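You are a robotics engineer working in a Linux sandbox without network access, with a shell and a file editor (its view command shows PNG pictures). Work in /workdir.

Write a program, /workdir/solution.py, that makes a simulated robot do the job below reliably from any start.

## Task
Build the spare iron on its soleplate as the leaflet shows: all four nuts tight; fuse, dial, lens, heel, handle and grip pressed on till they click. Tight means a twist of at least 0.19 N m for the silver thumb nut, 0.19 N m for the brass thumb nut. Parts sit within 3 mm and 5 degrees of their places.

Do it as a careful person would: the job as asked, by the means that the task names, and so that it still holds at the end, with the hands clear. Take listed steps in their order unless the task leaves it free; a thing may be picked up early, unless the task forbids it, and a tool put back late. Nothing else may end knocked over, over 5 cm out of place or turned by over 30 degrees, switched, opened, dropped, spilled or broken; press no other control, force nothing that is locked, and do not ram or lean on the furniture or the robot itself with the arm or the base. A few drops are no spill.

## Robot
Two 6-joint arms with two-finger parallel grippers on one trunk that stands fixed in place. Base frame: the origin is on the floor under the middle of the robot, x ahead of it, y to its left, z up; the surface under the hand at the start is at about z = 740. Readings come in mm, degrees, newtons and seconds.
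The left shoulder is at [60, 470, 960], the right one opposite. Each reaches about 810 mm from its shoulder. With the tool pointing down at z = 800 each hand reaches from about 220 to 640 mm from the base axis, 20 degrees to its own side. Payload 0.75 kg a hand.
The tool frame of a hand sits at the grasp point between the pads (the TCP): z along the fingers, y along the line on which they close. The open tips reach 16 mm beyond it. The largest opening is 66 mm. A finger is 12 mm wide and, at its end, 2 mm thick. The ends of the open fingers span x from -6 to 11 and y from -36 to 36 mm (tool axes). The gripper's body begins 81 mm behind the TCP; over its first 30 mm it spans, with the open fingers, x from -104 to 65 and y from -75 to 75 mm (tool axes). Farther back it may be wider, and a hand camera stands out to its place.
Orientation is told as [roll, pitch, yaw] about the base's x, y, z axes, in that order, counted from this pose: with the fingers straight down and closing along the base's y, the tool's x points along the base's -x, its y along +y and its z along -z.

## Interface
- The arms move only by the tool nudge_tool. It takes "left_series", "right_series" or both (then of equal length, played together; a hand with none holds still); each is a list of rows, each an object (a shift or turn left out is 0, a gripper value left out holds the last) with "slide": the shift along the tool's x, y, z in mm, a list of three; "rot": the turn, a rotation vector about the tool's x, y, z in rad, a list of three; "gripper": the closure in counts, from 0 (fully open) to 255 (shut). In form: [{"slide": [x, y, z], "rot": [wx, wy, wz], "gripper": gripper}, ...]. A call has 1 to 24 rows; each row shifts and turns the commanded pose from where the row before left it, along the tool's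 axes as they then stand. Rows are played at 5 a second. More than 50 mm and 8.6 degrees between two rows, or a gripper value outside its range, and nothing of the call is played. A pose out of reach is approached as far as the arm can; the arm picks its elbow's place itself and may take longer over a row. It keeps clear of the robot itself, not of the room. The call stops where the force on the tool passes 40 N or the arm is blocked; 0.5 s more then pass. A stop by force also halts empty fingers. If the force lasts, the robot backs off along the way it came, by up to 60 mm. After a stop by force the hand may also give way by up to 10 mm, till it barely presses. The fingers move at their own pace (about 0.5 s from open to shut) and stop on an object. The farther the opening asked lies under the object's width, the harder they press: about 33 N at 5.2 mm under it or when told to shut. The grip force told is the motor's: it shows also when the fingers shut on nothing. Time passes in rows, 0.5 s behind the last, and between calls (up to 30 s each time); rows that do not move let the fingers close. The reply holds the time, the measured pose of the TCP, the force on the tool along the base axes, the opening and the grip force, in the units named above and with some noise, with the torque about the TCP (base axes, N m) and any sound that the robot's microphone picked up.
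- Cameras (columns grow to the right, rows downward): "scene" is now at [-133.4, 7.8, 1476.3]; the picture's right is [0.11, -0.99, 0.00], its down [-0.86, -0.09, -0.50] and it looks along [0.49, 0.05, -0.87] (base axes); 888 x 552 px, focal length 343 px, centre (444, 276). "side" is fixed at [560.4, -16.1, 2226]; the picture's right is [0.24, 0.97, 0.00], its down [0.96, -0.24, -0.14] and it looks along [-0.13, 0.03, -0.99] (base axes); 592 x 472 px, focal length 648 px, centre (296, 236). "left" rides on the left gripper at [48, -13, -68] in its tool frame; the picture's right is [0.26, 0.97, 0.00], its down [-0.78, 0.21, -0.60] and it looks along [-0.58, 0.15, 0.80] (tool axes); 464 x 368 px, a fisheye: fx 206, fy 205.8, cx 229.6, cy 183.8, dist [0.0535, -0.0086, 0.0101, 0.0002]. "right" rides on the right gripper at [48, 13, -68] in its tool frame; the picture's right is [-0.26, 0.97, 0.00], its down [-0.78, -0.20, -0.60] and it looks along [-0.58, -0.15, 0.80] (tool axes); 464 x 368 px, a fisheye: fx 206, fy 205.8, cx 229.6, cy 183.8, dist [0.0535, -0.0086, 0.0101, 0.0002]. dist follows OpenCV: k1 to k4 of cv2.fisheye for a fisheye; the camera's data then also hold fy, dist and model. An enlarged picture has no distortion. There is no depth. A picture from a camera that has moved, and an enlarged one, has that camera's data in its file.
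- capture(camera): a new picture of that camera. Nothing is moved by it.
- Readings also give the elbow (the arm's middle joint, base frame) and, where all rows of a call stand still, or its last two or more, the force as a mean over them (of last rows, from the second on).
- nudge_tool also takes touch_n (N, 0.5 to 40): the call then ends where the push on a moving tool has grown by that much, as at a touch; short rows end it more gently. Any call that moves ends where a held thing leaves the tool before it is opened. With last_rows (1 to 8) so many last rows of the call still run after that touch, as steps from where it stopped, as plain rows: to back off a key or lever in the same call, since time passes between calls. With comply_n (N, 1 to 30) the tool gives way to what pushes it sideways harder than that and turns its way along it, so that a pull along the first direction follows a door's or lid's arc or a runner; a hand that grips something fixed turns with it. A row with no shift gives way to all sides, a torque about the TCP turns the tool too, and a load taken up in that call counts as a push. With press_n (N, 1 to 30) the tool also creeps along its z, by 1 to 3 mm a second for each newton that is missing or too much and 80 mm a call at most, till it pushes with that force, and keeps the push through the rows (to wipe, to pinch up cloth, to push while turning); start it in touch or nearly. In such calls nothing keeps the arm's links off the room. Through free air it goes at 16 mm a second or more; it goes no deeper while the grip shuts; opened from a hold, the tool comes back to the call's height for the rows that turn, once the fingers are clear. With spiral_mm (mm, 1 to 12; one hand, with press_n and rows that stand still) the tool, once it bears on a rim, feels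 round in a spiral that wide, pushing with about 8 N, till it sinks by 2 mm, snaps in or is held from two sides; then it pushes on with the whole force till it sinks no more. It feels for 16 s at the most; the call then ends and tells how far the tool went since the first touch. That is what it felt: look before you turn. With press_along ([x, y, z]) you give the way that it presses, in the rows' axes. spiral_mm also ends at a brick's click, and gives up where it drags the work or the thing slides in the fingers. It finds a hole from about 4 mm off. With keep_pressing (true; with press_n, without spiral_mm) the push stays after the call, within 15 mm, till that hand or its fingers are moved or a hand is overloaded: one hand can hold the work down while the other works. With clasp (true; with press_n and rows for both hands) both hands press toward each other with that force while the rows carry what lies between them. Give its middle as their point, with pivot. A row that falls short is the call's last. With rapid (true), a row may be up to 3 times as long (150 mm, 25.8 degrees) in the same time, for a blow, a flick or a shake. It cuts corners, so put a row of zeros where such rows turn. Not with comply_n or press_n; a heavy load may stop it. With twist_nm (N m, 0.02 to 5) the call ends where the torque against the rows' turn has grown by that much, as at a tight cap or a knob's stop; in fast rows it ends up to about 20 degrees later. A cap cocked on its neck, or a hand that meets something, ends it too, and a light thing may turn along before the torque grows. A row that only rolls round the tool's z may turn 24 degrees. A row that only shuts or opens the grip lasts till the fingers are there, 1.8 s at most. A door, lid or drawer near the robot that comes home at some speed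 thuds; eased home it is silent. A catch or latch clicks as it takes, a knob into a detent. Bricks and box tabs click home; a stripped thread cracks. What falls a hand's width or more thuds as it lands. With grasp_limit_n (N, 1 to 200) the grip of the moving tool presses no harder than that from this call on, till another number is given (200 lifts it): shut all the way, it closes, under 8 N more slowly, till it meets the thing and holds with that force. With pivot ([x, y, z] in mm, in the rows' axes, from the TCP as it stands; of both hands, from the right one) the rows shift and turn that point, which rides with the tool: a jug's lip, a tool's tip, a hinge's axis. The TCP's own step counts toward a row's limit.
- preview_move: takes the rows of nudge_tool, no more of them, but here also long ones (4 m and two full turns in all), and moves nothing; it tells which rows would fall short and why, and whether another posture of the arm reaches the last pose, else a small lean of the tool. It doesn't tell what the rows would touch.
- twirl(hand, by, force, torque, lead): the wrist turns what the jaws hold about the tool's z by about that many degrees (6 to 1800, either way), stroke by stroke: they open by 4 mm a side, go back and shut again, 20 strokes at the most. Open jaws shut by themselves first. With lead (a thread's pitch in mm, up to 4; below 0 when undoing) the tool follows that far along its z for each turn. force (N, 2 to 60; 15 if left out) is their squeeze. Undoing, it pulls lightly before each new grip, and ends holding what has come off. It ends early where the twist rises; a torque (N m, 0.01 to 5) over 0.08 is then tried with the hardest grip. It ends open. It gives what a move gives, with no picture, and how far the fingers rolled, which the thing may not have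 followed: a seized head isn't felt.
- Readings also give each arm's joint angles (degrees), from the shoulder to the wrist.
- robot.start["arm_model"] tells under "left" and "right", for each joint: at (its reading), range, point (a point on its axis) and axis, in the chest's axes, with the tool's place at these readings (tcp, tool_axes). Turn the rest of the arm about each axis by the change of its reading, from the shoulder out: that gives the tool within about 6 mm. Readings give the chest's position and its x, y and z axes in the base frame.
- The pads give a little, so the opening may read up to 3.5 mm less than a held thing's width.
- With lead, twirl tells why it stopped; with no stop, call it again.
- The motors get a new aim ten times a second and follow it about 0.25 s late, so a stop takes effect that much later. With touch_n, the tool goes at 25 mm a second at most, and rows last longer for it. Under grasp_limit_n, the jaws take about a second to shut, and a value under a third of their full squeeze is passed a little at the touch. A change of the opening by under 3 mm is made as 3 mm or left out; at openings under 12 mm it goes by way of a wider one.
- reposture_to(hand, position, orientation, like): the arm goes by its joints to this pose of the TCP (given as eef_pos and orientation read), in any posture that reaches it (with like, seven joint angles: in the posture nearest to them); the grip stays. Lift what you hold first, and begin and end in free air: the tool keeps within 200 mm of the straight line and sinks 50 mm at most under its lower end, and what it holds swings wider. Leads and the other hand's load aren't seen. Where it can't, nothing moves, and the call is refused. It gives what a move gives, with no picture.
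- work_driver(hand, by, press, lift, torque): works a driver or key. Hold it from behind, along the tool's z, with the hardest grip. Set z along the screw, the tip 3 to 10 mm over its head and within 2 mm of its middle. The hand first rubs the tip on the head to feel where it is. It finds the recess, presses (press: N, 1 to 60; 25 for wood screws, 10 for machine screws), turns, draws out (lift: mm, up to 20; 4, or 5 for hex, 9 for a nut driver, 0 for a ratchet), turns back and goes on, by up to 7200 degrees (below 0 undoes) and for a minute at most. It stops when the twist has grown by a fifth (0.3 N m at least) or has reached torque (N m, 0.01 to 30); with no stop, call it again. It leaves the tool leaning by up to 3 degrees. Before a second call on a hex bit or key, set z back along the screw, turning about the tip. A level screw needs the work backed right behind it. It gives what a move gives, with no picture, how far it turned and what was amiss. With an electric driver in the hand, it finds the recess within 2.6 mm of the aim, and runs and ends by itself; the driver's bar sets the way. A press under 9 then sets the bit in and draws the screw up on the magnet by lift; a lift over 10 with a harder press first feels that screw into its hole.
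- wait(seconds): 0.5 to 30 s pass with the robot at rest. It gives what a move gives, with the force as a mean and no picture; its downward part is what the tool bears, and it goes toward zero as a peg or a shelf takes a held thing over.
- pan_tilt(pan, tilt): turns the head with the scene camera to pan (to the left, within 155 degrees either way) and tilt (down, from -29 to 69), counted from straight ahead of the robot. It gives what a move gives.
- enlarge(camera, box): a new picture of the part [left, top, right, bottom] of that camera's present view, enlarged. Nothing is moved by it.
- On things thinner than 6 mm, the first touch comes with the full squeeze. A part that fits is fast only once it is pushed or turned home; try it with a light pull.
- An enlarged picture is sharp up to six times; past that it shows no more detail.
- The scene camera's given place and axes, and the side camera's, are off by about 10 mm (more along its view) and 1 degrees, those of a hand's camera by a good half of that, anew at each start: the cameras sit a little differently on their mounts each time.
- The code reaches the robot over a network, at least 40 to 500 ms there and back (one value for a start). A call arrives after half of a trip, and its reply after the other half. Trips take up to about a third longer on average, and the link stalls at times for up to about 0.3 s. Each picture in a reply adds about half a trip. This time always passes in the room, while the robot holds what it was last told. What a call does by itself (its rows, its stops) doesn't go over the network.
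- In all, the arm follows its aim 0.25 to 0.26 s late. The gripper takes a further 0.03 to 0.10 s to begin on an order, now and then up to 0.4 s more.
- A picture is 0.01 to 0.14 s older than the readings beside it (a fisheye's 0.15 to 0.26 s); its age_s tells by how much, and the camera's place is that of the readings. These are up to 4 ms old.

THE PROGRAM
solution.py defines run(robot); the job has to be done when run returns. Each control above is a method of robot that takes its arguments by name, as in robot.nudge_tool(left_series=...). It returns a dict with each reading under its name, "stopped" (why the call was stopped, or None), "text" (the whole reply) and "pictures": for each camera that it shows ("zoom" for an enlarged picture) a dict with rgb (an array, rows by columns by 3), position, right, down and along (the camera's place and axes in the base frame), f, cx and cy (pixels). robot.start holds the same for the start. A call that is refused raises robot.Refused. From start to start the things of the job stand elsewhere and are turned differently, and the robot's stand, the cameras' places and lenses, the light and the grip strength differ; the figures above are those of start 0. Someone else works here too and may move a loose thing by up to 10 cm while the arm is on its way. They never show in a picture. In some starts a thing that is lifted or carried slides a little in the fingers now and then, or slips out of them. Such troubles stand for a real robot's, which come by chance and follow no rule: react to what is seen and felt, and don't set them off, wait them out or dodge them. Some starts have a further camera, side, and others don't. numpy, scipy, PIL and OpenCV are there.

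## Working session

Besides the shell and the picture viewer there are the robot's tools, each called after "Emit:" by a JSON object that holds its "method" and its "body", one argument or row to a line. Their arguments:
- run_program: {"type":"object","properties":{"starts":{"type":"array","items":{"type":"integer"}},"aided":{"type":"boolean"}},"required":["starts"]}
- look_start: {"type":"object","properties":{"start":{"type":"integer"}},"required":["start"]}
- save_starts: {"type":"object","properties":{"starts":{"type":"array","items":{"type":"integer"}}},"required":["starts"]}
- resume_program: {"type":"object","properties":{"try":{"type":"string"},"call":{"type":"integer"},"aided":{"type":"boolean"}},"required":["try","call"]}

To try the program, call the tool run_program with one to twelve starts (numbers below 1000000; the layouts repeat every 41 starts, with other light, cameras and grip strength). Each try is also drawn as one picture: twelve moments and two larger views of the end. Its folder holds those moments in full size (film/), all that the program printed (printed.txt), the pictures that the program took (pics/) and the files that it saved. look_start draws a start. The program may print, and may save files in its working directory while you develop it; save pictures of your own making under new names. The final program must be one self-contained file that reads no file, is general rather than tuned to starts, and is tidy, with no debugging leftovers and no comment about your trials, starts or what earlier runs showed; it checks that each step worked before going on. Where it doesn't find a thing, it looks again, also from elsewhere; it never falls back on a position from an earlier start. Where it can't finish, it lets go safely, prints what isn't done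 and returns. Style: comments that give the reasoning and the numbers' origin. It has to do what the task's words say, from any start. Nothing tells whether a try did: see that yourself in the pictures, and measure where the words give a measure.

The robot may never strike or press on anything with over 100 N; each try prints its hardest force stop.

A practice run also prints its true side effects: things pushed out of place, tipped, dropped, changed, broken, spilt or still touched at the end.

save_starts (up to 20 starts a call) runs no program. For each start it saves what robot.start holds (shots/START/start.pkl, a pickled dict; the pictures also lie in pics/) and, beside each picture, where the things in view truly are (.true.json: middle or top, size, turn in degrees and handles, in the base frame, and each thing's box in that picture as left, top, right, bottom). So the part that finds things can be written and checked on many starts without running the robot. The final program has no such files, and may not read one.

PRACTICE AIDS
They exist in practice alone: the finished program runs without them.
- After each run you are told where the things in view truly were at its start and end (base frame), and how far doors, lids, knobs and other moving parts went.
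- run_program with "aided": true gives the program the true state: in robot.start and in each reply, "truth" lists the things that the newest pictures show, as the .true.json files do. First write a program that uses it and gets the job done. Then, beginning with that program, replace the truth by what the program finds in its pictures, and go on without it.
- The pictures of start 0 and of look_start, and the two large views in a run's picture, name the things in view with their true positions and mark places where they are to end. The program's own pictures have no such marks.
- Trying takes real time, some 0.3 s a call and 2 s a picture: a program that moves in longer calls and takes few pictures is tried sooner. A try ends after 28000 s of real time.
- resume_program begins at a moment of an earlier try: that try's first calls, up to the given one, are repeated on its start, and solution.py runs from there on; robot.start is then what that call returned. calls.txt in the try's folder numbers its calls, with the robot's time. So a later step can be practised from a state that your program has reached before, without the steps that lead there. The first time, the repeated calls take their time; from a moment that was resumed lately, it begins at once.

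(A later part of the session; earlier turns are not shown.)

```bash
cd /workdir; cat src/80_job*
```

```text
# ---------------------------------------------------------------------------------------------------------------------
# The job
# ---------------------------------------------------------------------------------------------------------------------

class Step:
    """A step of the leaflet. The part's origin goes to (x, 0, z). It comes in sideways above the height over, and on
    the way down meets its guide (the soleplate, unless a part is named) at the height entry. Then it rests, or is
    screwed down a thread of some pitch, or stops 2 mm short till it is pressed at a spot (x, y) of its own, and clicks.
    If it stays higher than it should by more than snag, it is caught on an edge."""

    def __init__(self, name, x, z, entry, over=0.0, guide=None, pitch=None, spot=None, snag=3.0):
        self.name, self.kind, self.home = name, KINDS[name], shift(x, 0, z)
        self.entry, self.over = entry - z, max(over, entry) - z
        self.guide, self.pitch, self.spot, self.snag = guide, pitch, spot, snag + 2 * bool(spot)
        self.drop = 0 if spot else 4  # unless it has to be pushed, a part may be let go of a little too high
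        self.part, self.tight, self.done, self.presses = None, False, False, 0

    def twin(self, T):
        """The twin of a pose that is turned most like home."""
        twins = T @ self.kind.twins
        return twins[np.trace(inv(self.home) @ twins, axis1=1, axis2=2).argmax()]

    def error(self, T):
        """How far a pose is beside home and above it, and by how many degrees it is turned from it."""
        off = inv(self.home) @ self.twin(T)
        middle = apply(off, self.kind.shape.middle) - self.kind.shape.middle
        turned = angle_between(off[:3, 2], UP) if self.kind.round else np.linalg.norm(vector_of(off))
        return np.hypot(*middle[:2]), middle[2], math.degrees(turned)


def leaflet():
    return [Step("element", 0, SOLE_TOP, STUD_TOP),
            Step("insulator", 0, 29.8, STUD_TOP),
            Step("pressure plate", 0, 33.8, STUD_TOP),
            *(Step("silver nut", x, 41.8, STUD_TOP, pitch=1.25) for x in STUDS),
            Step("terminal block", -82, SOLE_TOP, 35.2, 45),
            Step("thermostat", -10, 41.8, 47.4, 53, "pressure plate"),
            *(Step("spacer", x, 52.8, STUD_TOP) for x in STUDS),
            Step("fuse", -82, 39.8, 45.5, guide="terminal block", spot=(0, 0)),
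            Step("skirt", 0, 19.8, SOLE_TOP, STUD_TOP, snag=1.4),  # it can ride on the soleplate's 2 mm step
            Step("hood", 0, 44.8, 59.2, STUD_TOP),
            *(Step("brass nut", x, 73.8, STUD_TOP, pitch=1.0) for x in STUDS),
            Step("heel", -85.1, 73.8, 82.8, 115, "hood", spot=(6, 0)),
            Step("lens", 62.3, 73.8, 80.3, guide="hood", spot=(0, 0)),
            Step("dial", -10, 74.8, 82.8, 85, "thermostat", spot=(0, 0)),
            Step("handle", 0, 73.8, 84.8, 87, spot=(-10, 0)),
            Step("grip", 0, 124.0, 129.2, guide="handle", spot=(-23, 0))]


# Where to feel for a hole that was missed: on two rings, within the 1.3 mm that the narrowest chamfer catches.
SEARCH = [r * np.array([math.cos(a), math.sin(a)]) for r, n in ((1.4, 5), (2.8, 9)) for a in np.arange(n) * 2 * math.pi / n]
ROUND = np.array([rot_z(-rad(angle)) for angle in range(0, 360, 5)])  # clockwise, as a nut is done up
NUT_OPENING = 35.0
TWIST = 0.25  # N m: above the 0.19 that is asked for, and below the 0.35 at which a nut turns in the fingers


class Job(Hands):
    def __init__(self, robot):
        super().__init__(robot)
        self.steps = leaflet()

    def build(self):
        self.prepare([step.kind for step in self.steps])
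        for step in self.steps:
            self.do(step)

    def do(self, step):
        """Works at a step, by whatever its part's state calls for, till a look shows it done."""
        trouble = None
        for _ in range(24):
            try:
                if trouble:
                    self.recover(step, trouble)
                elif step.part is None or not step.part.fitted:
                    self.fetch(step)
                    self.put_on(step)
                elif step.pitch:
                    self.screw(step)
                else:
                    self.press(step)
                trouble = None
                if step.part is not None and step.part.fitted and self.check(step):
                    break
            except Trouble as raised:
                note("TROUBLE", step, raised)
                trouble = raised
        else:
            raise Trouble(f"the {step.name} could not be fitted" + (f": {trouble}" if trouble else ""))
        # Its guides hold a part closer to its home than a picture can tell.
        step.done, step.part.T = True, step.home
        self.scene.map_heights()
        if step.name in ("skirt", "hood"):
            self.scene.stand += step.kind.shape.moved(step.home)

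    def recover(self, step, trouble):
        """Gets the hand free, has a fresh look at the table, and finds the part again if it is lost."""
        part, arm, lost = self.handled, self.active, isinstance(trouble, Missing)
        if self.holding():
            self.let_go()
        elif self.held is not None:
            part.T, self.held, arm.load, lost = step.home if part.fitted else arm.tool() @ self.in_hand, None, 0.0, True
        if arm is not None and self.scene.room().hand_gap(arm.tool(), OPEN, 4) < 10:
            self.withdraw()
        if lost and part in self.scene.loose():
            self.scene.forget(part)
            self.look_round(part.kind, part.middle())
        else:
            self.look_round()

    def check(self, step):
        """Whether the step is done: the part is seen at home and, unless it only rests, has clicked or is tight. One that
        three looks from different sides do not show on its guides counts as loose again."""
        part, seen, placed = step.part, False, step.part.T
        fast = step.tight or step.spot and any(arm.clicked for arm in self.arms)
        # From where the hand let go, the camera sees too little of the largest parts.
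        first = (0, 25) if part.shape.radius > 90 or self.active is None else ()
        self.use(self.active or self.arms[int(step.home[0, 3] > 0)])
        part.doubt = doubt((1.2, 1.2, 5 if step.pitch else 2), 2)
        for swings in (first, (50, 0), (-50, 20)):
            if self.examine_from_about(part, swings) if swings else self.examine(part):
                seen, (beside, above, turned) = True, step.error(part.T)
                note("check", part, beside, above, turned, fast)
                if fast:  # it can't have locked anywhere but at home, so it only has to be there still
                    if beside < 5 and above < 5:
                        return True
                elif step.spot or step.pitch:  # ready to be pressed or screwed
                    if step.presses < 3 and beside < 4 and turned < 12 and above < step.entry + 1:
                        return False
                elif beside < 3 and turned < 4.5 and above < 2.2:
                    return True
        part.fitted, step.presses, step.tight = False, 0, False
        if not seen:
            part.T = placed
            raise Missing(f"the {part.name} is not on its place")
        return False

    # Putting on ---------------------------------------------------------------------------------------------------

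    def fetch(self, step):
        """Takes up a part for the step, in a hold in which it can be put on."""
        for _ in range(10):
            parts = [part for part in self.scene.loose() if part.kind is step.kind]
            if not parts:
                step.part = None
                if not self.look_round(step.kind):
                    raise Trouble(f"the {step.name} is nowhere to be seen")
                continue
            goal = Station(step.kind, step.home, self.arms, step.over + 14).check(self.scene.room(*parts), step.drop)
            routes = [(plan(part, self.arms, self.scene.room(part), self.tried, goal), part) for part in parts]
            route, step.part = min(routes, key=lambda pair: pair[0].cost if pair[0] else np.inf)
            note("route", step, *((route.cost, route.arm, step.kind.grasps.index(route.grasp), route.target is not None and route.target[:3, 3]) if route else ()))
            if route is None:
                self.make_way(step.part, goal)
            elif self.pick(step.part, route):
                if route.target is None:
                    return
                if not self.set_down(route.target):
                    self.put_aside()
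        raise Trouble(f"the {step.name} can't be got into a hold that fits it")

    def find_home(self, step, views, home):
        """Where the step's part belongs by what the views show of the thing that guides it, if they show enough."""
        guide = next((other.part for other in self.steps if other.name == step.guide), None)
        shape, T = (SOLE, np.eye(4)) if guide is None else (guide.shape, guide.T)
        screens = [self.active.blinds(), *self.scene.screens(guide), *[(SOLE, np.eye(4))] * (guide is not None)]
        found = fit(views, shape, T, doubt((0.9, 0.9, 0.4), (0.15, 0.15, 0.3 if guide is None else 0.7)), screens, (6, 4, 3))
        note("guide", step, found, views, shape)
        if found.support < 0.3 or found.count < 25:
            return home
        moved = found.T @ inv(T)  # the guide is level, whatever the fit says
        return shift(*apply(moved, step.home[:3, 3])[:2], step.home[2, 3]) @ rot_z(vector_of(moved)[2])

    def put_on(self, step):
        """Brings the held part over its place, lowers it onto its guides, starts or presses it, and lets go."""
        arm, part = self.active, self.held
        for either in self.arms:
            either.clicked = False
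        twin = self.best_twin(step.home, step.over + 14, step.drop, (45, 90, 135) if step.pitch else ())
        if twin is None:
            raise Trouble(f"the {part.name} is not held so that it can be put on")
        home, hover = step.home, shift(0, 0, step.over + 14) @ step.home @ twin @ inv(self.in_hand)
        lookout = self.lookout(hover)
        if lookout is not None:
            self.go(lookout)
            home = self.find_home(step, self.views_of(apply(home, part.shape.points)), home)
        self.go(hover)
        if step.over > step.entry + 20:
            self.check_hold(self.views_of(self.held_points()))
            arm.settle(shift(0, 0, step.over + 8) @ step.home @ twin @ inv(self.in_hand), within=1.5)
            arm.line(shift(0, 0, step.entry + 10) @ step.home @ twin @ inv(self.in_hand), 40)
        for _ in range(3):
            views = self.views_of(np.vstack([self.held_points(), self.held_points() - 14 * UP]))
            self.check_hold(views)
            home = self.find_home(step, views, home)
            goal = home @ twin @ inv(self.in_hand)
            point = apply(self.in_hand @ inv(twin), (0, 0, 0))  # the place on the tool that is to meet the guide
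            room = self.scene.room(part)
            rise = max(needed_rise(room, goal, self.grasp.width, step.drop)[0], min(-room.hand_gap(goal, arm.width, 1), step.drop))
            arm.line(shift(0, 0, step.entry + 7) @ goal, 60)
            arm.settle(shift(0, 0, step.entry + 4) @ goal, point)
            part.fitted = True
            if self.enter(step, goal, point, rise):
                return self.release()
            part.fitted = False
            arm.line(shift(0, 0, step.entry + 12) @ goal, 60)
        part.studied = False
        raise Trouble(f"the {part.name} does not go on")

    def enter(self, step, goal, point, rise):
        """Lowers the part to the goal, or to so far above it as the fingers must stay. False if it misses its guides."""
        arm, radius = self.active, step.kind.shape.radius
        entered = max(step.entry - (2.5 if step.spot else 3.7), rise + 1)
        height = arm.lower(goal, point, entered - 0.8, 2.5, 7, SEARCH)
        note("entry", step, height, step.entry, arm.offset(goal, point), rise)
        if height > entered + 1:
            arm.stir(goal, point, radius, 2.2)
            height = arm.lower(goal, point, entered - 0.8, 2.5)
            note("stirred in", step, height)
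        if height > entered + 1:
            return False
        height = arm.lower(goal, point, rise - 0.5, 6 if step.entry > 20 else 3)
        for reach in () if step.pitch else (1.5, 2.2, 3.0):
            if height > rise + step.snag:
                note("snag", step, height, rise)
                arm.stir(goal, point, radius, reach)
                height = arm.lower(goal, point, rise - 0.5)
        note("seat", step, height, rise, arm.offset(goal, point))
        if step.pitch:
            self.start_thread(step, shift(0, 0, height) @ goal)
        # A push through a hold that is off to one side would tip the part; it is then pressed from above instead.
        elif step.spot and np.hypot(*(apply(inv(self.in_hand), TIP)[:2] - step.spot)) < 25:
            self.push(goal, point)
        return True

    # Clicking -----------------------------------------------------------------------------------------------------

    def push(self, goal, point):
        """Pushes a point of the tool down toward the goal, harder and harder, till something clicks."""
        arm = self.active
        # The task gives 6 to 24 N for such fits. The reading holds up to 8 N of friction, and shows about half of each
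        # newton that is asked for.
        for force in range(12, 80, 8):
            if arm.clicked:
                break
            height = arm.offset(goal, point)[2]
            stopped = arm.step(shift(0, 0, height - 1) @ goal, force, point, lead=0.5)
            note("push", "", force, arm.offset(goal, point), arm.force, stopped, arm.clicked)
            if stopped or arm.force[2] > 32 or arm.offset(goal, point)[2] < -5:
                break

    def press(self, step):
        """Presses a part that sits on its guides home with the shut fingertips."""
        part, room = step.part, self.scene.room()
        step.presses += 1
        spot = apply(part.T, (*step.spot, 0))
        spot[2] = room.top(spot, 1)
        poses = np.array([pointing(spot + 5 * math.sin(rad(lean)) * UP, rad(heading), rad(lean), rad(roll))
                          for lean in (0, 10, 20, 30, 40, 48) for heading in range(0, 360, 15) for roll in (0, 90, 180, 270)])
        costs = np.array([strain(arm, poses, 30) + 0.3 * (arm is not self.active) for arm in self.arms])
        reached = np.isfinite(costs).any(0)
        costs[:, reached] += np.where(room.hand_gap(shift(0, 0, 3) @ poses[reached], 0) > 0, 0, np.inf)
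        if not np.isfinite(costs.min()):
            raise Trouble(f"no hand can press the {part.name}")
        side, best = np.unravel_index(costs.argmin(), costs.shape)
        self.use(self.arms[side])
        arm = self.active
        self.go(shift(0, 0, 30) @ poses[best], 0)
        self.views_of(part.points())
        arm.line(shift(0, 0, 8) @ poses[best], 60)
        arm.settle(shift(0, 0, 5) @ poses[best])
        arm.lower(poses[best], end=-step.entry)
        self.push(shift(0, 0, -step.error(part.T)[1]) @ poses[best], TIP)
        arm.rise(HOVER)
        arm.grip(OPEN)

    # Screwing -----------------------------------------------------------------------------------------------------

    @staticmethod
    def arcs(arm, poses, room):
        """For each of the tool's poses round a nut, by how many more it can go on: half a turn at the most."""
        q = arm.joints(poses)
        good = joint_room(q) > rad(3)
        good[good] = room.hand_gap(poses[good], NUT_OPENING - 2) > -0.5
        good &= np.roll(good, -1) & (abs(np.roll(q, -1, 0) - q).max(1) < rad(13))
        return np.array([np.argmin(np.append(np.roll(good, -k)[:36], False)) for k in range(len(poses))])

    def start_thread(self, step, T):
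        """Turns the nut as far as the present hold allows, pushing lightly, so that it catches before it is let go of."""
        arm = self.active
        poses = step.home @ ROUND @ inv(step.home) @ T
        count = self.arcs(arm, poses, self.scene.room(step.part))[0]
        note("start", step, count * 5)
        if count:
            arm.follow(arm.timed(arm.joints(poses[:count + 1]), 150), push=4)

    def screw(self, step):
        """Does the nut up stroke by stroke, till the twist stops two strokes in a row with the nut seen to be down."""
        nut, room, choices = step.part, self.scene.room(step.part), []
        for arm, grasp in itertools.product(self.arms, step.kind.grasps):
            if grasp.T[0, 2] > -1e-6:  # leaning the other way is the same as half a turn further round
                counts = self.arcs(arm, step.home @ ROUND @ grasp.T, room)
                merit = counts.max() * (1 if arm is self.active else 0.8) - 8 * angle_between(grasp.T[:3, 2], -UP)
                longest = np.nonzero(counts == counts.max())[0]
                choices.append((merit - 99 * (counts.max() < 3), arm, grasp, longest[len(longest) // 2], counts.max()))
        _, arm, grasp, first, count = max(choices, key=lambda choice: choice[0])
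        note("arc", step, arm.side, count * 5, math.degrees(angle_between(grasp.T[:3, 2], -UP)))
        if count < 3:
            raise Trouble(f"no hand has room to turn the {step.name}")
        poses = step.home @ np.roll(ROUND, -first, 0)[:count + 1] @ grasp.T
        height = max(step.error(nut.T)[1], 0)
        self.use(arm)
        self.go(shift(0, 0, height + 35) @ poses[0], NUT_OPENING)
        self.views_of(nut.points())
        arm.line(shift(0, 0, height + 12) @ poses[0])
        if arm.lower(poses[0], end=height, stride=4) > height + 3.5:
            raise Trouble(f"the fingers do not get down round the {step.name}")
        turned_when_down = 0.0
        for _ in range(14):
            turns, stops = self.strokes(poses, height, step.pitch)
            nut.T, nut.doubt = shift(0, 0, max(height - turns * step.pitch, 0)) @ step.home, doubt((0.7, 0.7, 2), 1.5)
            if not self.examine(nut):
                break
            before, height = height, max(step.error(nut.T)[1], 0)
            note("screwed", step, turns, stops, height, before - height)
            # A weak grip slips on a nut that is tight, before the twist is felt.
            turned_when_down += turns * (max(before, height) < 1)
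            step.tight = height < 2.2 if stops == 2 else turned_when_down > 4
            if step.tight or stops == 2 or before - height < 0.3 * turns * step.pitch and height > 1:
                break
        self.withdraw()

    def strokes(self, poses, height, pitch):
        """Turns a nut that is so high above its seat by two turns or so, and ends with the fingers open round it.
        Returns the turns made and the number of strokes in a row that the twist has stopped."""
        arm, turns, stops = self.active, 0.0, 0
        while turns < 2 and stops < 2:
            heights = np.maximum(height - pitch * (turns + np.arange(len(poses)) / len(ROUND)), 0)
            path = arm.joints(np.array([shift(0, 0, z) @ T for z, T in zip(heights, poses)]))
            stopped = arm.follow(arm.timed(path, 150, 11), 0, rapid=True, twist_nm=TWIST)
            reached = abs(path - arm.q).max(1).argmin()
            if stopped:
                note("stop", "", stopped[:75], reached * 5, heights[reached], arm.torque[2] * 100, arm.width)
            if stopped and "torque" not in stopped:
                arm.grip(NUT_OPENING)
                raise Trouble(f"the hand was stopped while turning ({stopped})")
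            turns += reached / len(ROUND)
            stops = (stops + 1 if reached < 12 else 1) if stopped else 0
            back = arm.joints(shift(0, 0, heights[reached]) @ poses[max(reached, 1)::-1])
            arm.follow(arm.timed(back, 150, 13), NUT_OPENING, rapid=True)
        return turns, stops

    # Ending -------------------------------------------------------------------------------------------------------

    def finish(self):
        """Lets go of anything that is still held, and takes the hands clear."""
        if self.holding():
            self.let_go()
        self.use(None)


def run(robot):
    job = Job(robot)
    for stage in (job.build, job.finish):
        try:
            stage()
        except (Trouble, robot.Refused) as trouble:
            print("Stopped:", trouble)
    left = [step.name for step in job.steps if not step.done]
    print("Not done: " + ", ".join(left) if left else "The iron is built.")
```

```bash
cd /workdir; cat src/70_task*
```

```text
# ---------------------------------------------------------------------------------------------------------------------
# Handling parts
# ---------------------------------------------------------------------------------------------------------------------

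def is_at_jig(point):
    return abs(point[0]) < 140 and abs(point[1]) < 90


class Hands:
    """The two arms at the bench: looking at parts, taking them and setting them down."""

    def __init__(self, robot):
        self.robot = robot
        self.arms = [Arm(robot, side) for side in ("left", "right")]
        self.scene, self.active = Scene(Head(robot)), None
        self.tried = []  # the poses at which the fingers have reached for parts
        self.handled = None  # the part last reached for
        self.held = self.grasp = None  # the part in the fingers
        self.in_hand = self.as_taken = None  # its pose in the tool's axes, now and when the fingers shut

    # Getting about ------------------------------------------------------------------------------------------------

    def prepare(self, kinds):
        """Finds the bench and a part of each of the kinds, and calibrates the arms."""
        for arm in self.arms:
            arm.start_up()
        self.scene.head.find_bench()
        unseen = self.scene.survey(kinds)
        for arm in self.arms:
            arm.base = self.scene.head.base
            self.calibrate(arm)
        for kind in unseen:
            self.search_by_hand(kind)

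    def use(self, arm):
        """One arm works at a time; the other waits out of the way."""
        if self.active not in (None, arm):
            self.go(self.active.parked)
        self.active = arm

    def go(self, goal, opening=None):
        """Takes the working arm, with what it holds, to a pose or to joint angles."""
        arm = self.active
        load = None if self.held is None else apply(self.in_hand, self.held.shape.cloud(5.0))
        travel(arm, goal if goal.ndim == 1 else arm.joints(goal), self.scene.room(self.held), load, opening)

    def view_from(self, point, distance, direction, clear=15):
        """Brings the camera to look at a point from a distance, as nearly along a direction as it can."""
        arm = self.active
        poses, q = stances(arm, np.asarray(point, float), distance)
        merit = unit(point - (poses @ arm.mount)[:, :3, 3]) @ unit(direction) - 0.02 * abs(q - arm.q).max(1)
        merit -= 0.1 * (joint_room(q) < rad(8))
        room = self.scene.room()
        for k in np.argsort(-merit):
            if room.hand_gap(poses[k], OPEN, 8) > clear:
                self.go(q[k], OPEN)
                return True
        return False

    def outward(self, point, swing=0, dip=45):
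        """The direction to a point from the working arm's shoulder, swung aside and dipping by so many degrees."""
        way = point - apply(self.active.base, self.active.shoulder[:3, 3])
        return (rot_z(math.atan2(way[1], way[0]) + rad(swing)) @ rot_y(rad(dip)))[:3, 0]

    def calibrate(self, arm):
        """Finds the camera's mount, then looks at the jig from several sides to learn where the hand truly is."""
        self.use(arm)
        point, mounted, good = np.array([-25.0 * arm.way, 0, 40]), False, 0
        for distance, swing, dip in ((280, 0, 45), (200, 50, 40), (200, -50, 40), (170, 20, 70), (200, 0, 35), (170, -30, 65)):
            if good < 4 and self.view_from(point, distance, self.outward(point, swing, dip), 15 if good else 45):
                mounted = mounted or arm.find_mount()
                good += mounted and arm.sight(self.scene.bench, [arm.look()], self.scene.screens())
        note("calibrated", arm.side, good, (arm.mount - arm.told_mount)[:3, 3])
        if good < 2:
            raise Trouble(f"the {arm.side} camera does not find its fingers and the jig")

    # Looking ------------------------------------------------------------------------------------------------------

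    def views_of(self, points, margin=10):
        """An enlarged and a wide view from where the hand stands, with the arm's calibration brought up to date."""
        arm = self.active
        arm.steady()
        views = [arm.zoom(points, margin), arm.look()]
        if self.held is not None:
            self.held.T = arm.tool() @ self.in_hand
        # Over the jig only the jig counts: the work may have shifted it, or a board.
        at_jig = is_at_jig(np.mean(points, 0))
        for stray in (1, 8) if at_jig else (1,):
            if arm.sight(self.scene.stand if at_jig else self.scene.bench, views, self.scene.screens(), 2 if stray == 1 else 6, stray):
                break
        return views

    def examine(self, part):
        """Fits a part to what the hand's camera shows. False if it is not where it was thought to be."""
        views = self.views_of(part.points(), 20)
        screens = [self.active.blinds(), *self.scene.screens(part), (SOLE, np.eye(4))]
        found = locate(views, part.shape, part.T, part.doubt, screens, 4, 0.5)
        note("examine", part, found, views)
        if found.support < 0.45 and not part.fitted:  # it may lie in another way than it seemed to from afar
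            other = Trial(views[0], self.scene, screens).try_at(part.kind, part.middle(), thorough=True)
            note("trial", part, other, views)
            if other.support > found.support + 0.1:
                found = fit(views, part.shape, other.T, doubt(2, 4), screens)
        if found.support < 0.33:
            return False
        if not part.fitted:
            found = tell_apart(views, part.kind, found, screens, loyalty=1.0)
            part.studied |= found.evidence > 1
        part.T, part.examined = found.T, True
        for other in self.scene.loose():  # the fingers will pass close by its neighbours
            if other is not part and not part.fitted and np.linalg.norm(other.points() - part.middle(), axis=1).min() < 70:
                found = locate(views[::-1], other.shape, other.T, other.doubt, [screens[0], *self.scene.screens(other)], 2, 0.5)
                note("neighbour", other, found.support, found.count, found.step[:3], np.degrees(found.step[3:]))
                if found.support > 0.45 and found.count > 60:
                    other.T = found.T
        return True

    def examine_from_about(self, part, swings=(0, 60, -60)):
        """Looks at a part from one side after another, till it is seen."""
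        return any(self.view_from(part.middle(), 120 + part.shape.radius, self.outward(part.middle(), swing, 50))
                   and self.examine(part) for swing in swings)

    def study(self, part):
        """Some parts' outlines hardly show on which side their holes or pins are, so these are looked for on each side."""
        for double in part.kind.doubles:
            inward = (part.T @ double)[:3, 2]
            if not part.studied and abs(inward[2]) < 0.5 and self.view_from(part.middle(), 140, inward - 0.8 * UP):
                before = part.T
                self.examine(part)
                part.studied |= before[:3, 2] @ part.T[:3, 2] < 0.5
        part.studied = True

    def lookout(self, hover):
        """A pose near the hover from which the jig shows much better past the held part, or None if there is no need."""
        arm, room = self.active, self.scene.room(self.held)

        def worth(T):
            """The squared pixels that the edges in sight move with a mm of the hand, along the worse axis."""
            arm.wide.T = T @ arm.mount
            screens = [(fingers(arm.width), T), (self.held.shape, T @ self.in_hand), *self.scene.screens(self.held)]
            edges = Edges(arm.wide, self.scene.stand, np.eye(4), screens, 1500)
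            return (edges.slopes(np.eye(4), np.zeros(3))[:, :2] ** 2).sum(0).min() if len(edges) else 0

        if worth(hover) > 35:  # enough for a third of a mm
            return None
        poses = np.array([shift(step) @ hover for step in itertools.product((0, -60, 60), (0, -70, 50), (0, 35, 70))])
        clear = np.minimum(room.hand_gap(poses, arm.width, 8), room.gap(poses @ self.in_hand, self.held.shape.cloud(5.0), 8))
        best = max([hover, *poses[(clear > 15) & (joint_room(arm.joints(poses)) > rad(3))]],
                   key=lambda T: worth(T) / (1 + np.linalg.norm(T - hover) / 150))
        note("lookout", self.held, worth(hover), worth(best), (best - hover)[:3, 3])
        return best if worth(best) > 2 * worth(hover) else None

    def look_round(self, kind=None, near=None):
        """Surveys the table anew, with the arms out of the way. False if a part of a kind is wanted, and not found."""
        self.use(None)
        return not self.scene.survey([kind] if kind else []) or self.search_by_hand(kind, near)

    def search_by_hand(self, kind, near=None):
        """Looks for a part with the hands' cameras, all over the table but first near a point."""
        spots = [np.array([x, y, 10.0]) for x in range(-480, 481, 160) for y in (-140, 20, 180)]
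        if near is not None:
            spots = [near * (1, 1, 0.5), *sorted(spots, key=lambda spot: np.linalg.norm(spot - near))]
        for spot in spots:
            self.use(self.arms[int(spot[0] > 0)])
            if self.view_from(spot, 240, self.outward(spot, 0, 75), 30):
                view = plan_view(self.views_of(spot + ring(circle(120, n=8), 0), 0)[:1], spot[:2] - 140, spot[:2] + 140)
                if not Search(view, self.scene, [self.active.blinds()]).find([kind]):
                    note("found by hand", kind, self.scene.parts[-1].middle(), self.scene.parts[-1].T[2, :3])
                    return True
        return False

    # Taking and leaving -------------------------------------------------------------------------------------------

    def pick(self, part, route):
        """Takes a part by the route's grasp. False if a closer look calls for a new plan."""
        self.use(self.arms[route.arm])
        self.handled = part
        if not part.studied and any(abs((part.T @ double)[2, 2]) < 0.5 for double in part.kind.doubles):
            self.study(part)
            return False
        arm, grasp, planned = self.active, route.grasp, part.T
        hover = shift(0, 0, HOVER) @ part.T @ route.skew @ route.hold @ shift(0, 0, -grasp.slide)
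        self.go(hover, OPEN if self.scene.room(part).hand_gap(hover, OPEN, 5) > 5 else route.width + PLAY)
        if not self.examine(part):
            if not self.examine_from_about(part):
                raise Missing(f"the {part.name} is not where it was")
            self.go(hover)
        part.doubt = doubt(1.5, 3)
        T, room = part.T @ route.skew @ route.hold, self.scene.room(part)
        rise = needed_rise(room, T, route.width, grasp.slack)[0]
        if np.linalg.norm(part.T[:3, 3] - planned[:3, 3]) > 8 or skew_between(planned, part.T) > 10 or rise > grasp.slack + 1:
            return False
        self.tried.append(T)
        T = shift(0, 0, min(rise, grasp.slack)) @ T
        openings = np.minimum(route.width + np.array([22, 14, PLAY, LEAST_PLAY]), OPEN)
        opening = next((width for width in openings if room.hand_gap(T, width) > 0), openings[-1])
        before = T @ shift(0, 0, -grasp.slide)
        above = np.clip(part.points()[:, 2].max() - apply(before, TIP)[2], 0, 25) + 8
        arm.line(shift(0, 0, above) @ before, 80, opening=opening)
        arm.settle(shift(0, 0, above - 3) @ before, within=1.2 if opening > route.width + PLAY else 0.7)
        short = arm.lower(before, end=-0.5, stride=4)
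        if grasp.slide and short < grasp.slack + 2:
            arm.line(T, 40)
            arm.settle(T)
        note("grasp", part, short, arm.offset(T), opening, np.degrees(arm.q))
        if short > grasp.slack + 2:
            raise Trouble(f"something is in the way of the fingers at the {part.name}")
        arm.grip(0)
        note("width", part, arm.width, grasp.width)
        if not -5 < arm.width - grasp.width < 4.5 or arm.squeeze < 5:
            arm.grip(opening)
            raise Trouble(f"the fingers did not shut on the {part.name}")
        # The fingers draw the part to the middle between them.
        in_hand = inv(arm.tool()) @ part.T @ route.skew
        self.in_hand = self.as_taken = shift(0, -apply(in_hand @ route.hold, TIP)[1], 0) @ in_hand
        self.held, self.grasp = part, grasp
        if room.gap(part.T, part.shape.cloud(4.0), 0) < -4 and not part.kind.heavy:
            arm.draw_off(apply(self.in_hand, (0, 0, 0)), part.shape.radius)
        self.lift(30)
        self.check_hold([arm.zoom(self.held_points())])
        return True

    def held_points(self):
        return apply(self.active.tool() @ self.in_hand, self.held.shape.points)

    def holding(self):
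        return self.held is not None and self.active.width > self.grasp.width - 5

    def lift(self, least):
        """Lifts the held part straight up, clear of any peg, stud or neighbour. One that does not come up is put back."""
        arm, part, level = self.active, self.held, self.active.tool()[2, 3]
        for _ in range(3):
            height = max(least, 12 - self.scene.room(part).gap(arm.tool() @ self.in_hand, part.shape.cloud(4.0), 6))
            if height <= 0 or arm.hoist(height, part.kind.weight):
                return
            if not part.kind.heavy or is_at_jig(part.middle()):
                break
            # What the shoulder can't raise at full stretch, it can after sliding it nearer.
            arm.line(shift(-30 * self.outward(part.middle(), 0, 0)) @ arm.tool(), 40)
        arm.lower(arm.tool(), end=level - arm.tool()[2, 3] - 12, stride=6)
        self.release()
        raise Trouble(f"the {part.name} does not come up")

    def check_hold(self, views, firm=True):
        """Finds how the held part sits between the fingers. It can slide and swing only along their faces."""
        arm, part = self.active, self.held
        tool = arm.tool(views[0].q)
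        part.T = tool @ self.in_hand
        if not self.holding():
            raise Missing(f"the {part.name} slipped out of the fingers")
        to_middle, best = lever(part.middle() - apply(tool, TIP)), Fit(part.T, -1)
        for slid in (2, 6, 12):
            if best.support < (0.42 if slid < 10 else 0.3):
                covariance = to_middle @ doubt((slid, 0.6, slid), (2.5, 3 * slid, 2.5), tool) @ to_middle.T
                found = locate(views, part.shape, part.T, covariance, [arm.blinds()], 2 + slid, 0.45)
                best = found if found.support > best.support + 0.12 else best
        note("hold", part, best, views)
        if best.support > 0.28:
            part.T, self.in_hand = best.T, inv(tool) @ best.T
        elif firm and best.count > 100:
            raise Trouble(f"the {part.name} is not seen to sit in the fingers as it should")
        moved = self.in_hand @ inv(self.as_taken)
        slid = apply(moved, TIP) - TIP  # the fingers lap a part by 6 mm or more, so it has less room to slide out than aside
        if firm and (slid[2] > 5 or np.linalg.norm(slid) > 10 or np.linalg.norm(vector_of(moved)) > rad(25)):
            raise Trouble(f"the {part.name} has slid in the fingers")

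    def best_twin(self, T, above, drop, ahead=()):
        """The twin of pose T at which the held part is best put down, or None. It may be let go of drop mm too high.
        ahead lists turns (degrees, clockwise) that the hand had best be able to make from there."""
        arm, twins = self.active, self.held.kind.twins
        poses = T @ twins @ inv(self.in_hand)
        rises, costs = needed_rise(self.scene.room(self.held), poses, self.grasp.width, drop)
        costs = costs + strain(arm, poses, above, 0) + 0.15 * abs(arm.joints(poses) - arm.q).max(1)
        for angle in ahead:
            costs += np.minimum(strain(arm, turn(-rad(angle) * UP, T[:3, 3]) @ poses, 0, 0), 2)
        costs[rises > drop + 2] = np.inf
        return twins[costs.argmin()] if np.isfinite(costs.min()) else None

    def withdraw(self):
        """Lifts the hand straight up till it has room to open fully."""
        arm = self.active
        arm.rise(max(HOVER, 8 - self.scene.room().hand_gap(arm.tool(), OPEN, 4)))

    def release(self):
        """Opens the fingers no wider than there is room for, and lifts the hand clear."""
        arm, part, room = self.active, self.held, self.scene.room(self.held)
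        part.T = arm.tool() @ self.in_hand
        openings = np.minimum(self.grasp.width + np.array([18, 12, PLAY, LEAST_PLAY]), OPEN)
        arm.load = 0.0
        arm.relax()  # a hand that still pushes would drop past the part as the fingers open
        arm.grip(next((width for width in openings if room.hand_gap(arm.tool(), width) > -1), openings[-1]))
        self.held = None
        if self.grasp.slide:
            arm.line(arm.tool() @ shift(0, 0, -self.grasp.slide), 60)
        self.withdraw()

    def set_down(self, rest, drop=3):
        """Sets the held part down at a resting place, from drop mm above it at most. False if the hand can't get there."""
        arm, part = self.active, self.held
        for T in releases(part.kind, rest):
            twin = self.best_twin(T, HOVER, drop)
            if twin is not None:
                break
        else:
            return False
        self.go(shift(0, 0, 20) @ T @ twin @ inv(self.in_hand))
        self.check_hold(self.views_of(self.held_points()), firm=False)
        goal = T @ twin @ inv(self.in_hand)
        rise = needed_rise(self.scene.room(part), goal, self.grasp.width, drop)[0]
        arm.line(shift(0, 0, rise + 9) @ goal, 60)
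        arm.lower(goal, end=max(rise - 1, -0.5))
        self.release()
        part.T, part.doubt = rest @ twin, doubt((2, 2, 0.4), (1, 1, 5))
        return True

    def put_aside(self, shun=None):
        """Sets the held part down on the nearest free ground (but well away from a part to shun), turned as little as
        may be, to be taken anew."""
        arm, part = self.active, self.held
        self.lift(0)
        here = arm.tool() @ self.in_hand

        def effort(T):
            tilt = min(angle_between(here[2, :3], up) for up in (T @ part.kind.twins)[:, 2, :3])
            near = shun is not None and np.linalg.norm(T[:3, 3] - shun.middle()) < part.shape.radius + shun.shape.radius + 60
            return np.linalg.norm(T[:2, 3] - here[:2, 3]) + 300 * tilt + 1000 * near

        places = sorted(resting_places(part.kind, self.scene.room(part)), key=effort)
        if not any(self.set_down(T, drop) for drop in (3, 9) for T in places):
            raise Trouble(f"there is no place to set the {part.name} down")

    def let_go(self):
        """Frees the hand. A part that is not on its guides is put aside or, failing that, straight down."""
        if not self.held.fitted:
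            try:
                return self.put_aside()
            except Trouble:
                if not self.holding():
                    raise
            arm = self.active
            gap = self.scene.room(self.held).gap(arm.tool() @ self.in_hand, self.held.shape.cloud(4.0), 0)
            arm.lower(arm.tool(), end=-gap, stride=6)
            self.held.doubt = doubt(6, 10)
        self.release()

    def make_way(self, part, goal):
        """For a part that no hand can take: has a closer look, moves the neighbour that is in the way, or shoves it."""
        self.handled = part
        if not part.examined:
            self.use(self.arms[int(part.middle()[0] > 0)])
            if not self.examine_from_about(part):
                raise Missing(f"the {part.name} is not where it was")
            return
        others = [other for other in self.scene.loose() if other is not part]
        for other in sorted(others, key=lambda other: np.linalg.norm(other.points() - part.middle(), axis=1).min())[:4]:
            route = (plan(part, self.arms, self.scene.room(part, other), self.tried, goal)
                     and plan(other, self.arms, self.scene.room(other), self.tried))
            if route:
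                note("make way", other)
                if self.pick(other, route):
                    self.put_aside(part)
                return
        self.shove(part)
        raise Missing(f"no hand can get at the {part.name}")

    def shove(self, part):
        """Draws a part nearer to the robot, by its side, with the shut fingertips."""
        self.use(min(self.arms, key=lambda arm: np.linalg.norm(apply(arm.base, arm.shoulder[:3, 3]) - part.middle())))
        arm, room, others, outward = self.active, self.scene.room(), self.scene.room(part), self.outward(part.middle(), 0, 0)
        heading, cloud = math.atan2(outward[1], outward[0]), apply(part.T, part.shape.cloud(2.0))
        for spot, way in shoves(cloud, -outward):
            if others.bottom(cloud + SHOVE * way, 15).min() < 0 or others.gap(shift(SHOVE / 2 * way), cloud, 1) < -2:
                continue  # it would near the table's edge, or run into something
            spot[2] = max(spot[2] - 5, others.top(spot, 6) + 6)
            starts = np.array([pointing(spot - back * way, heading + rad(swing), rad(lean), roll) for back in (9, 14, 19)
                               for swing in (0, -12, 12) for lean in (0, 20, 32, 40, 46, 52, 56) for roll in (0, math.pi)])
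            ends = shift(SHOVE * way) @ starts
            costs = strain(arm, starts, HOVER) + strain(arm, ends, HOVER) + 0.003 * np.arange(len(starts))
            within = np.isfinite(costs)
            costs[within] += np.where(np.minimum(room.hand_gap(starts[within], 0), others.hand_gap(ends[within], 0)) > 0, 0, np.inf)
            if np.isfinite(costs.min()):
                start, end = starts[costs.argmin()], ends[costs.argmin()]
                note("shove", part, part.middle(), spot, way, costs.argmin())
                self.go(shift(0, 0, HOVER) @ start, 0)
                self.views_of(part.points())
                arm.line(shift(0, 0, 10) @ start, 60)
                arm.lower(start, stride=4)
                arm.line(end, 30)
                note("shoved", part, arm.offset(end))
                arm.line(shift(-6 * way) @ end, 30)
                part.T = shift(SHOVE / 3 * way) @ part.T
                return self.withdraw()
```

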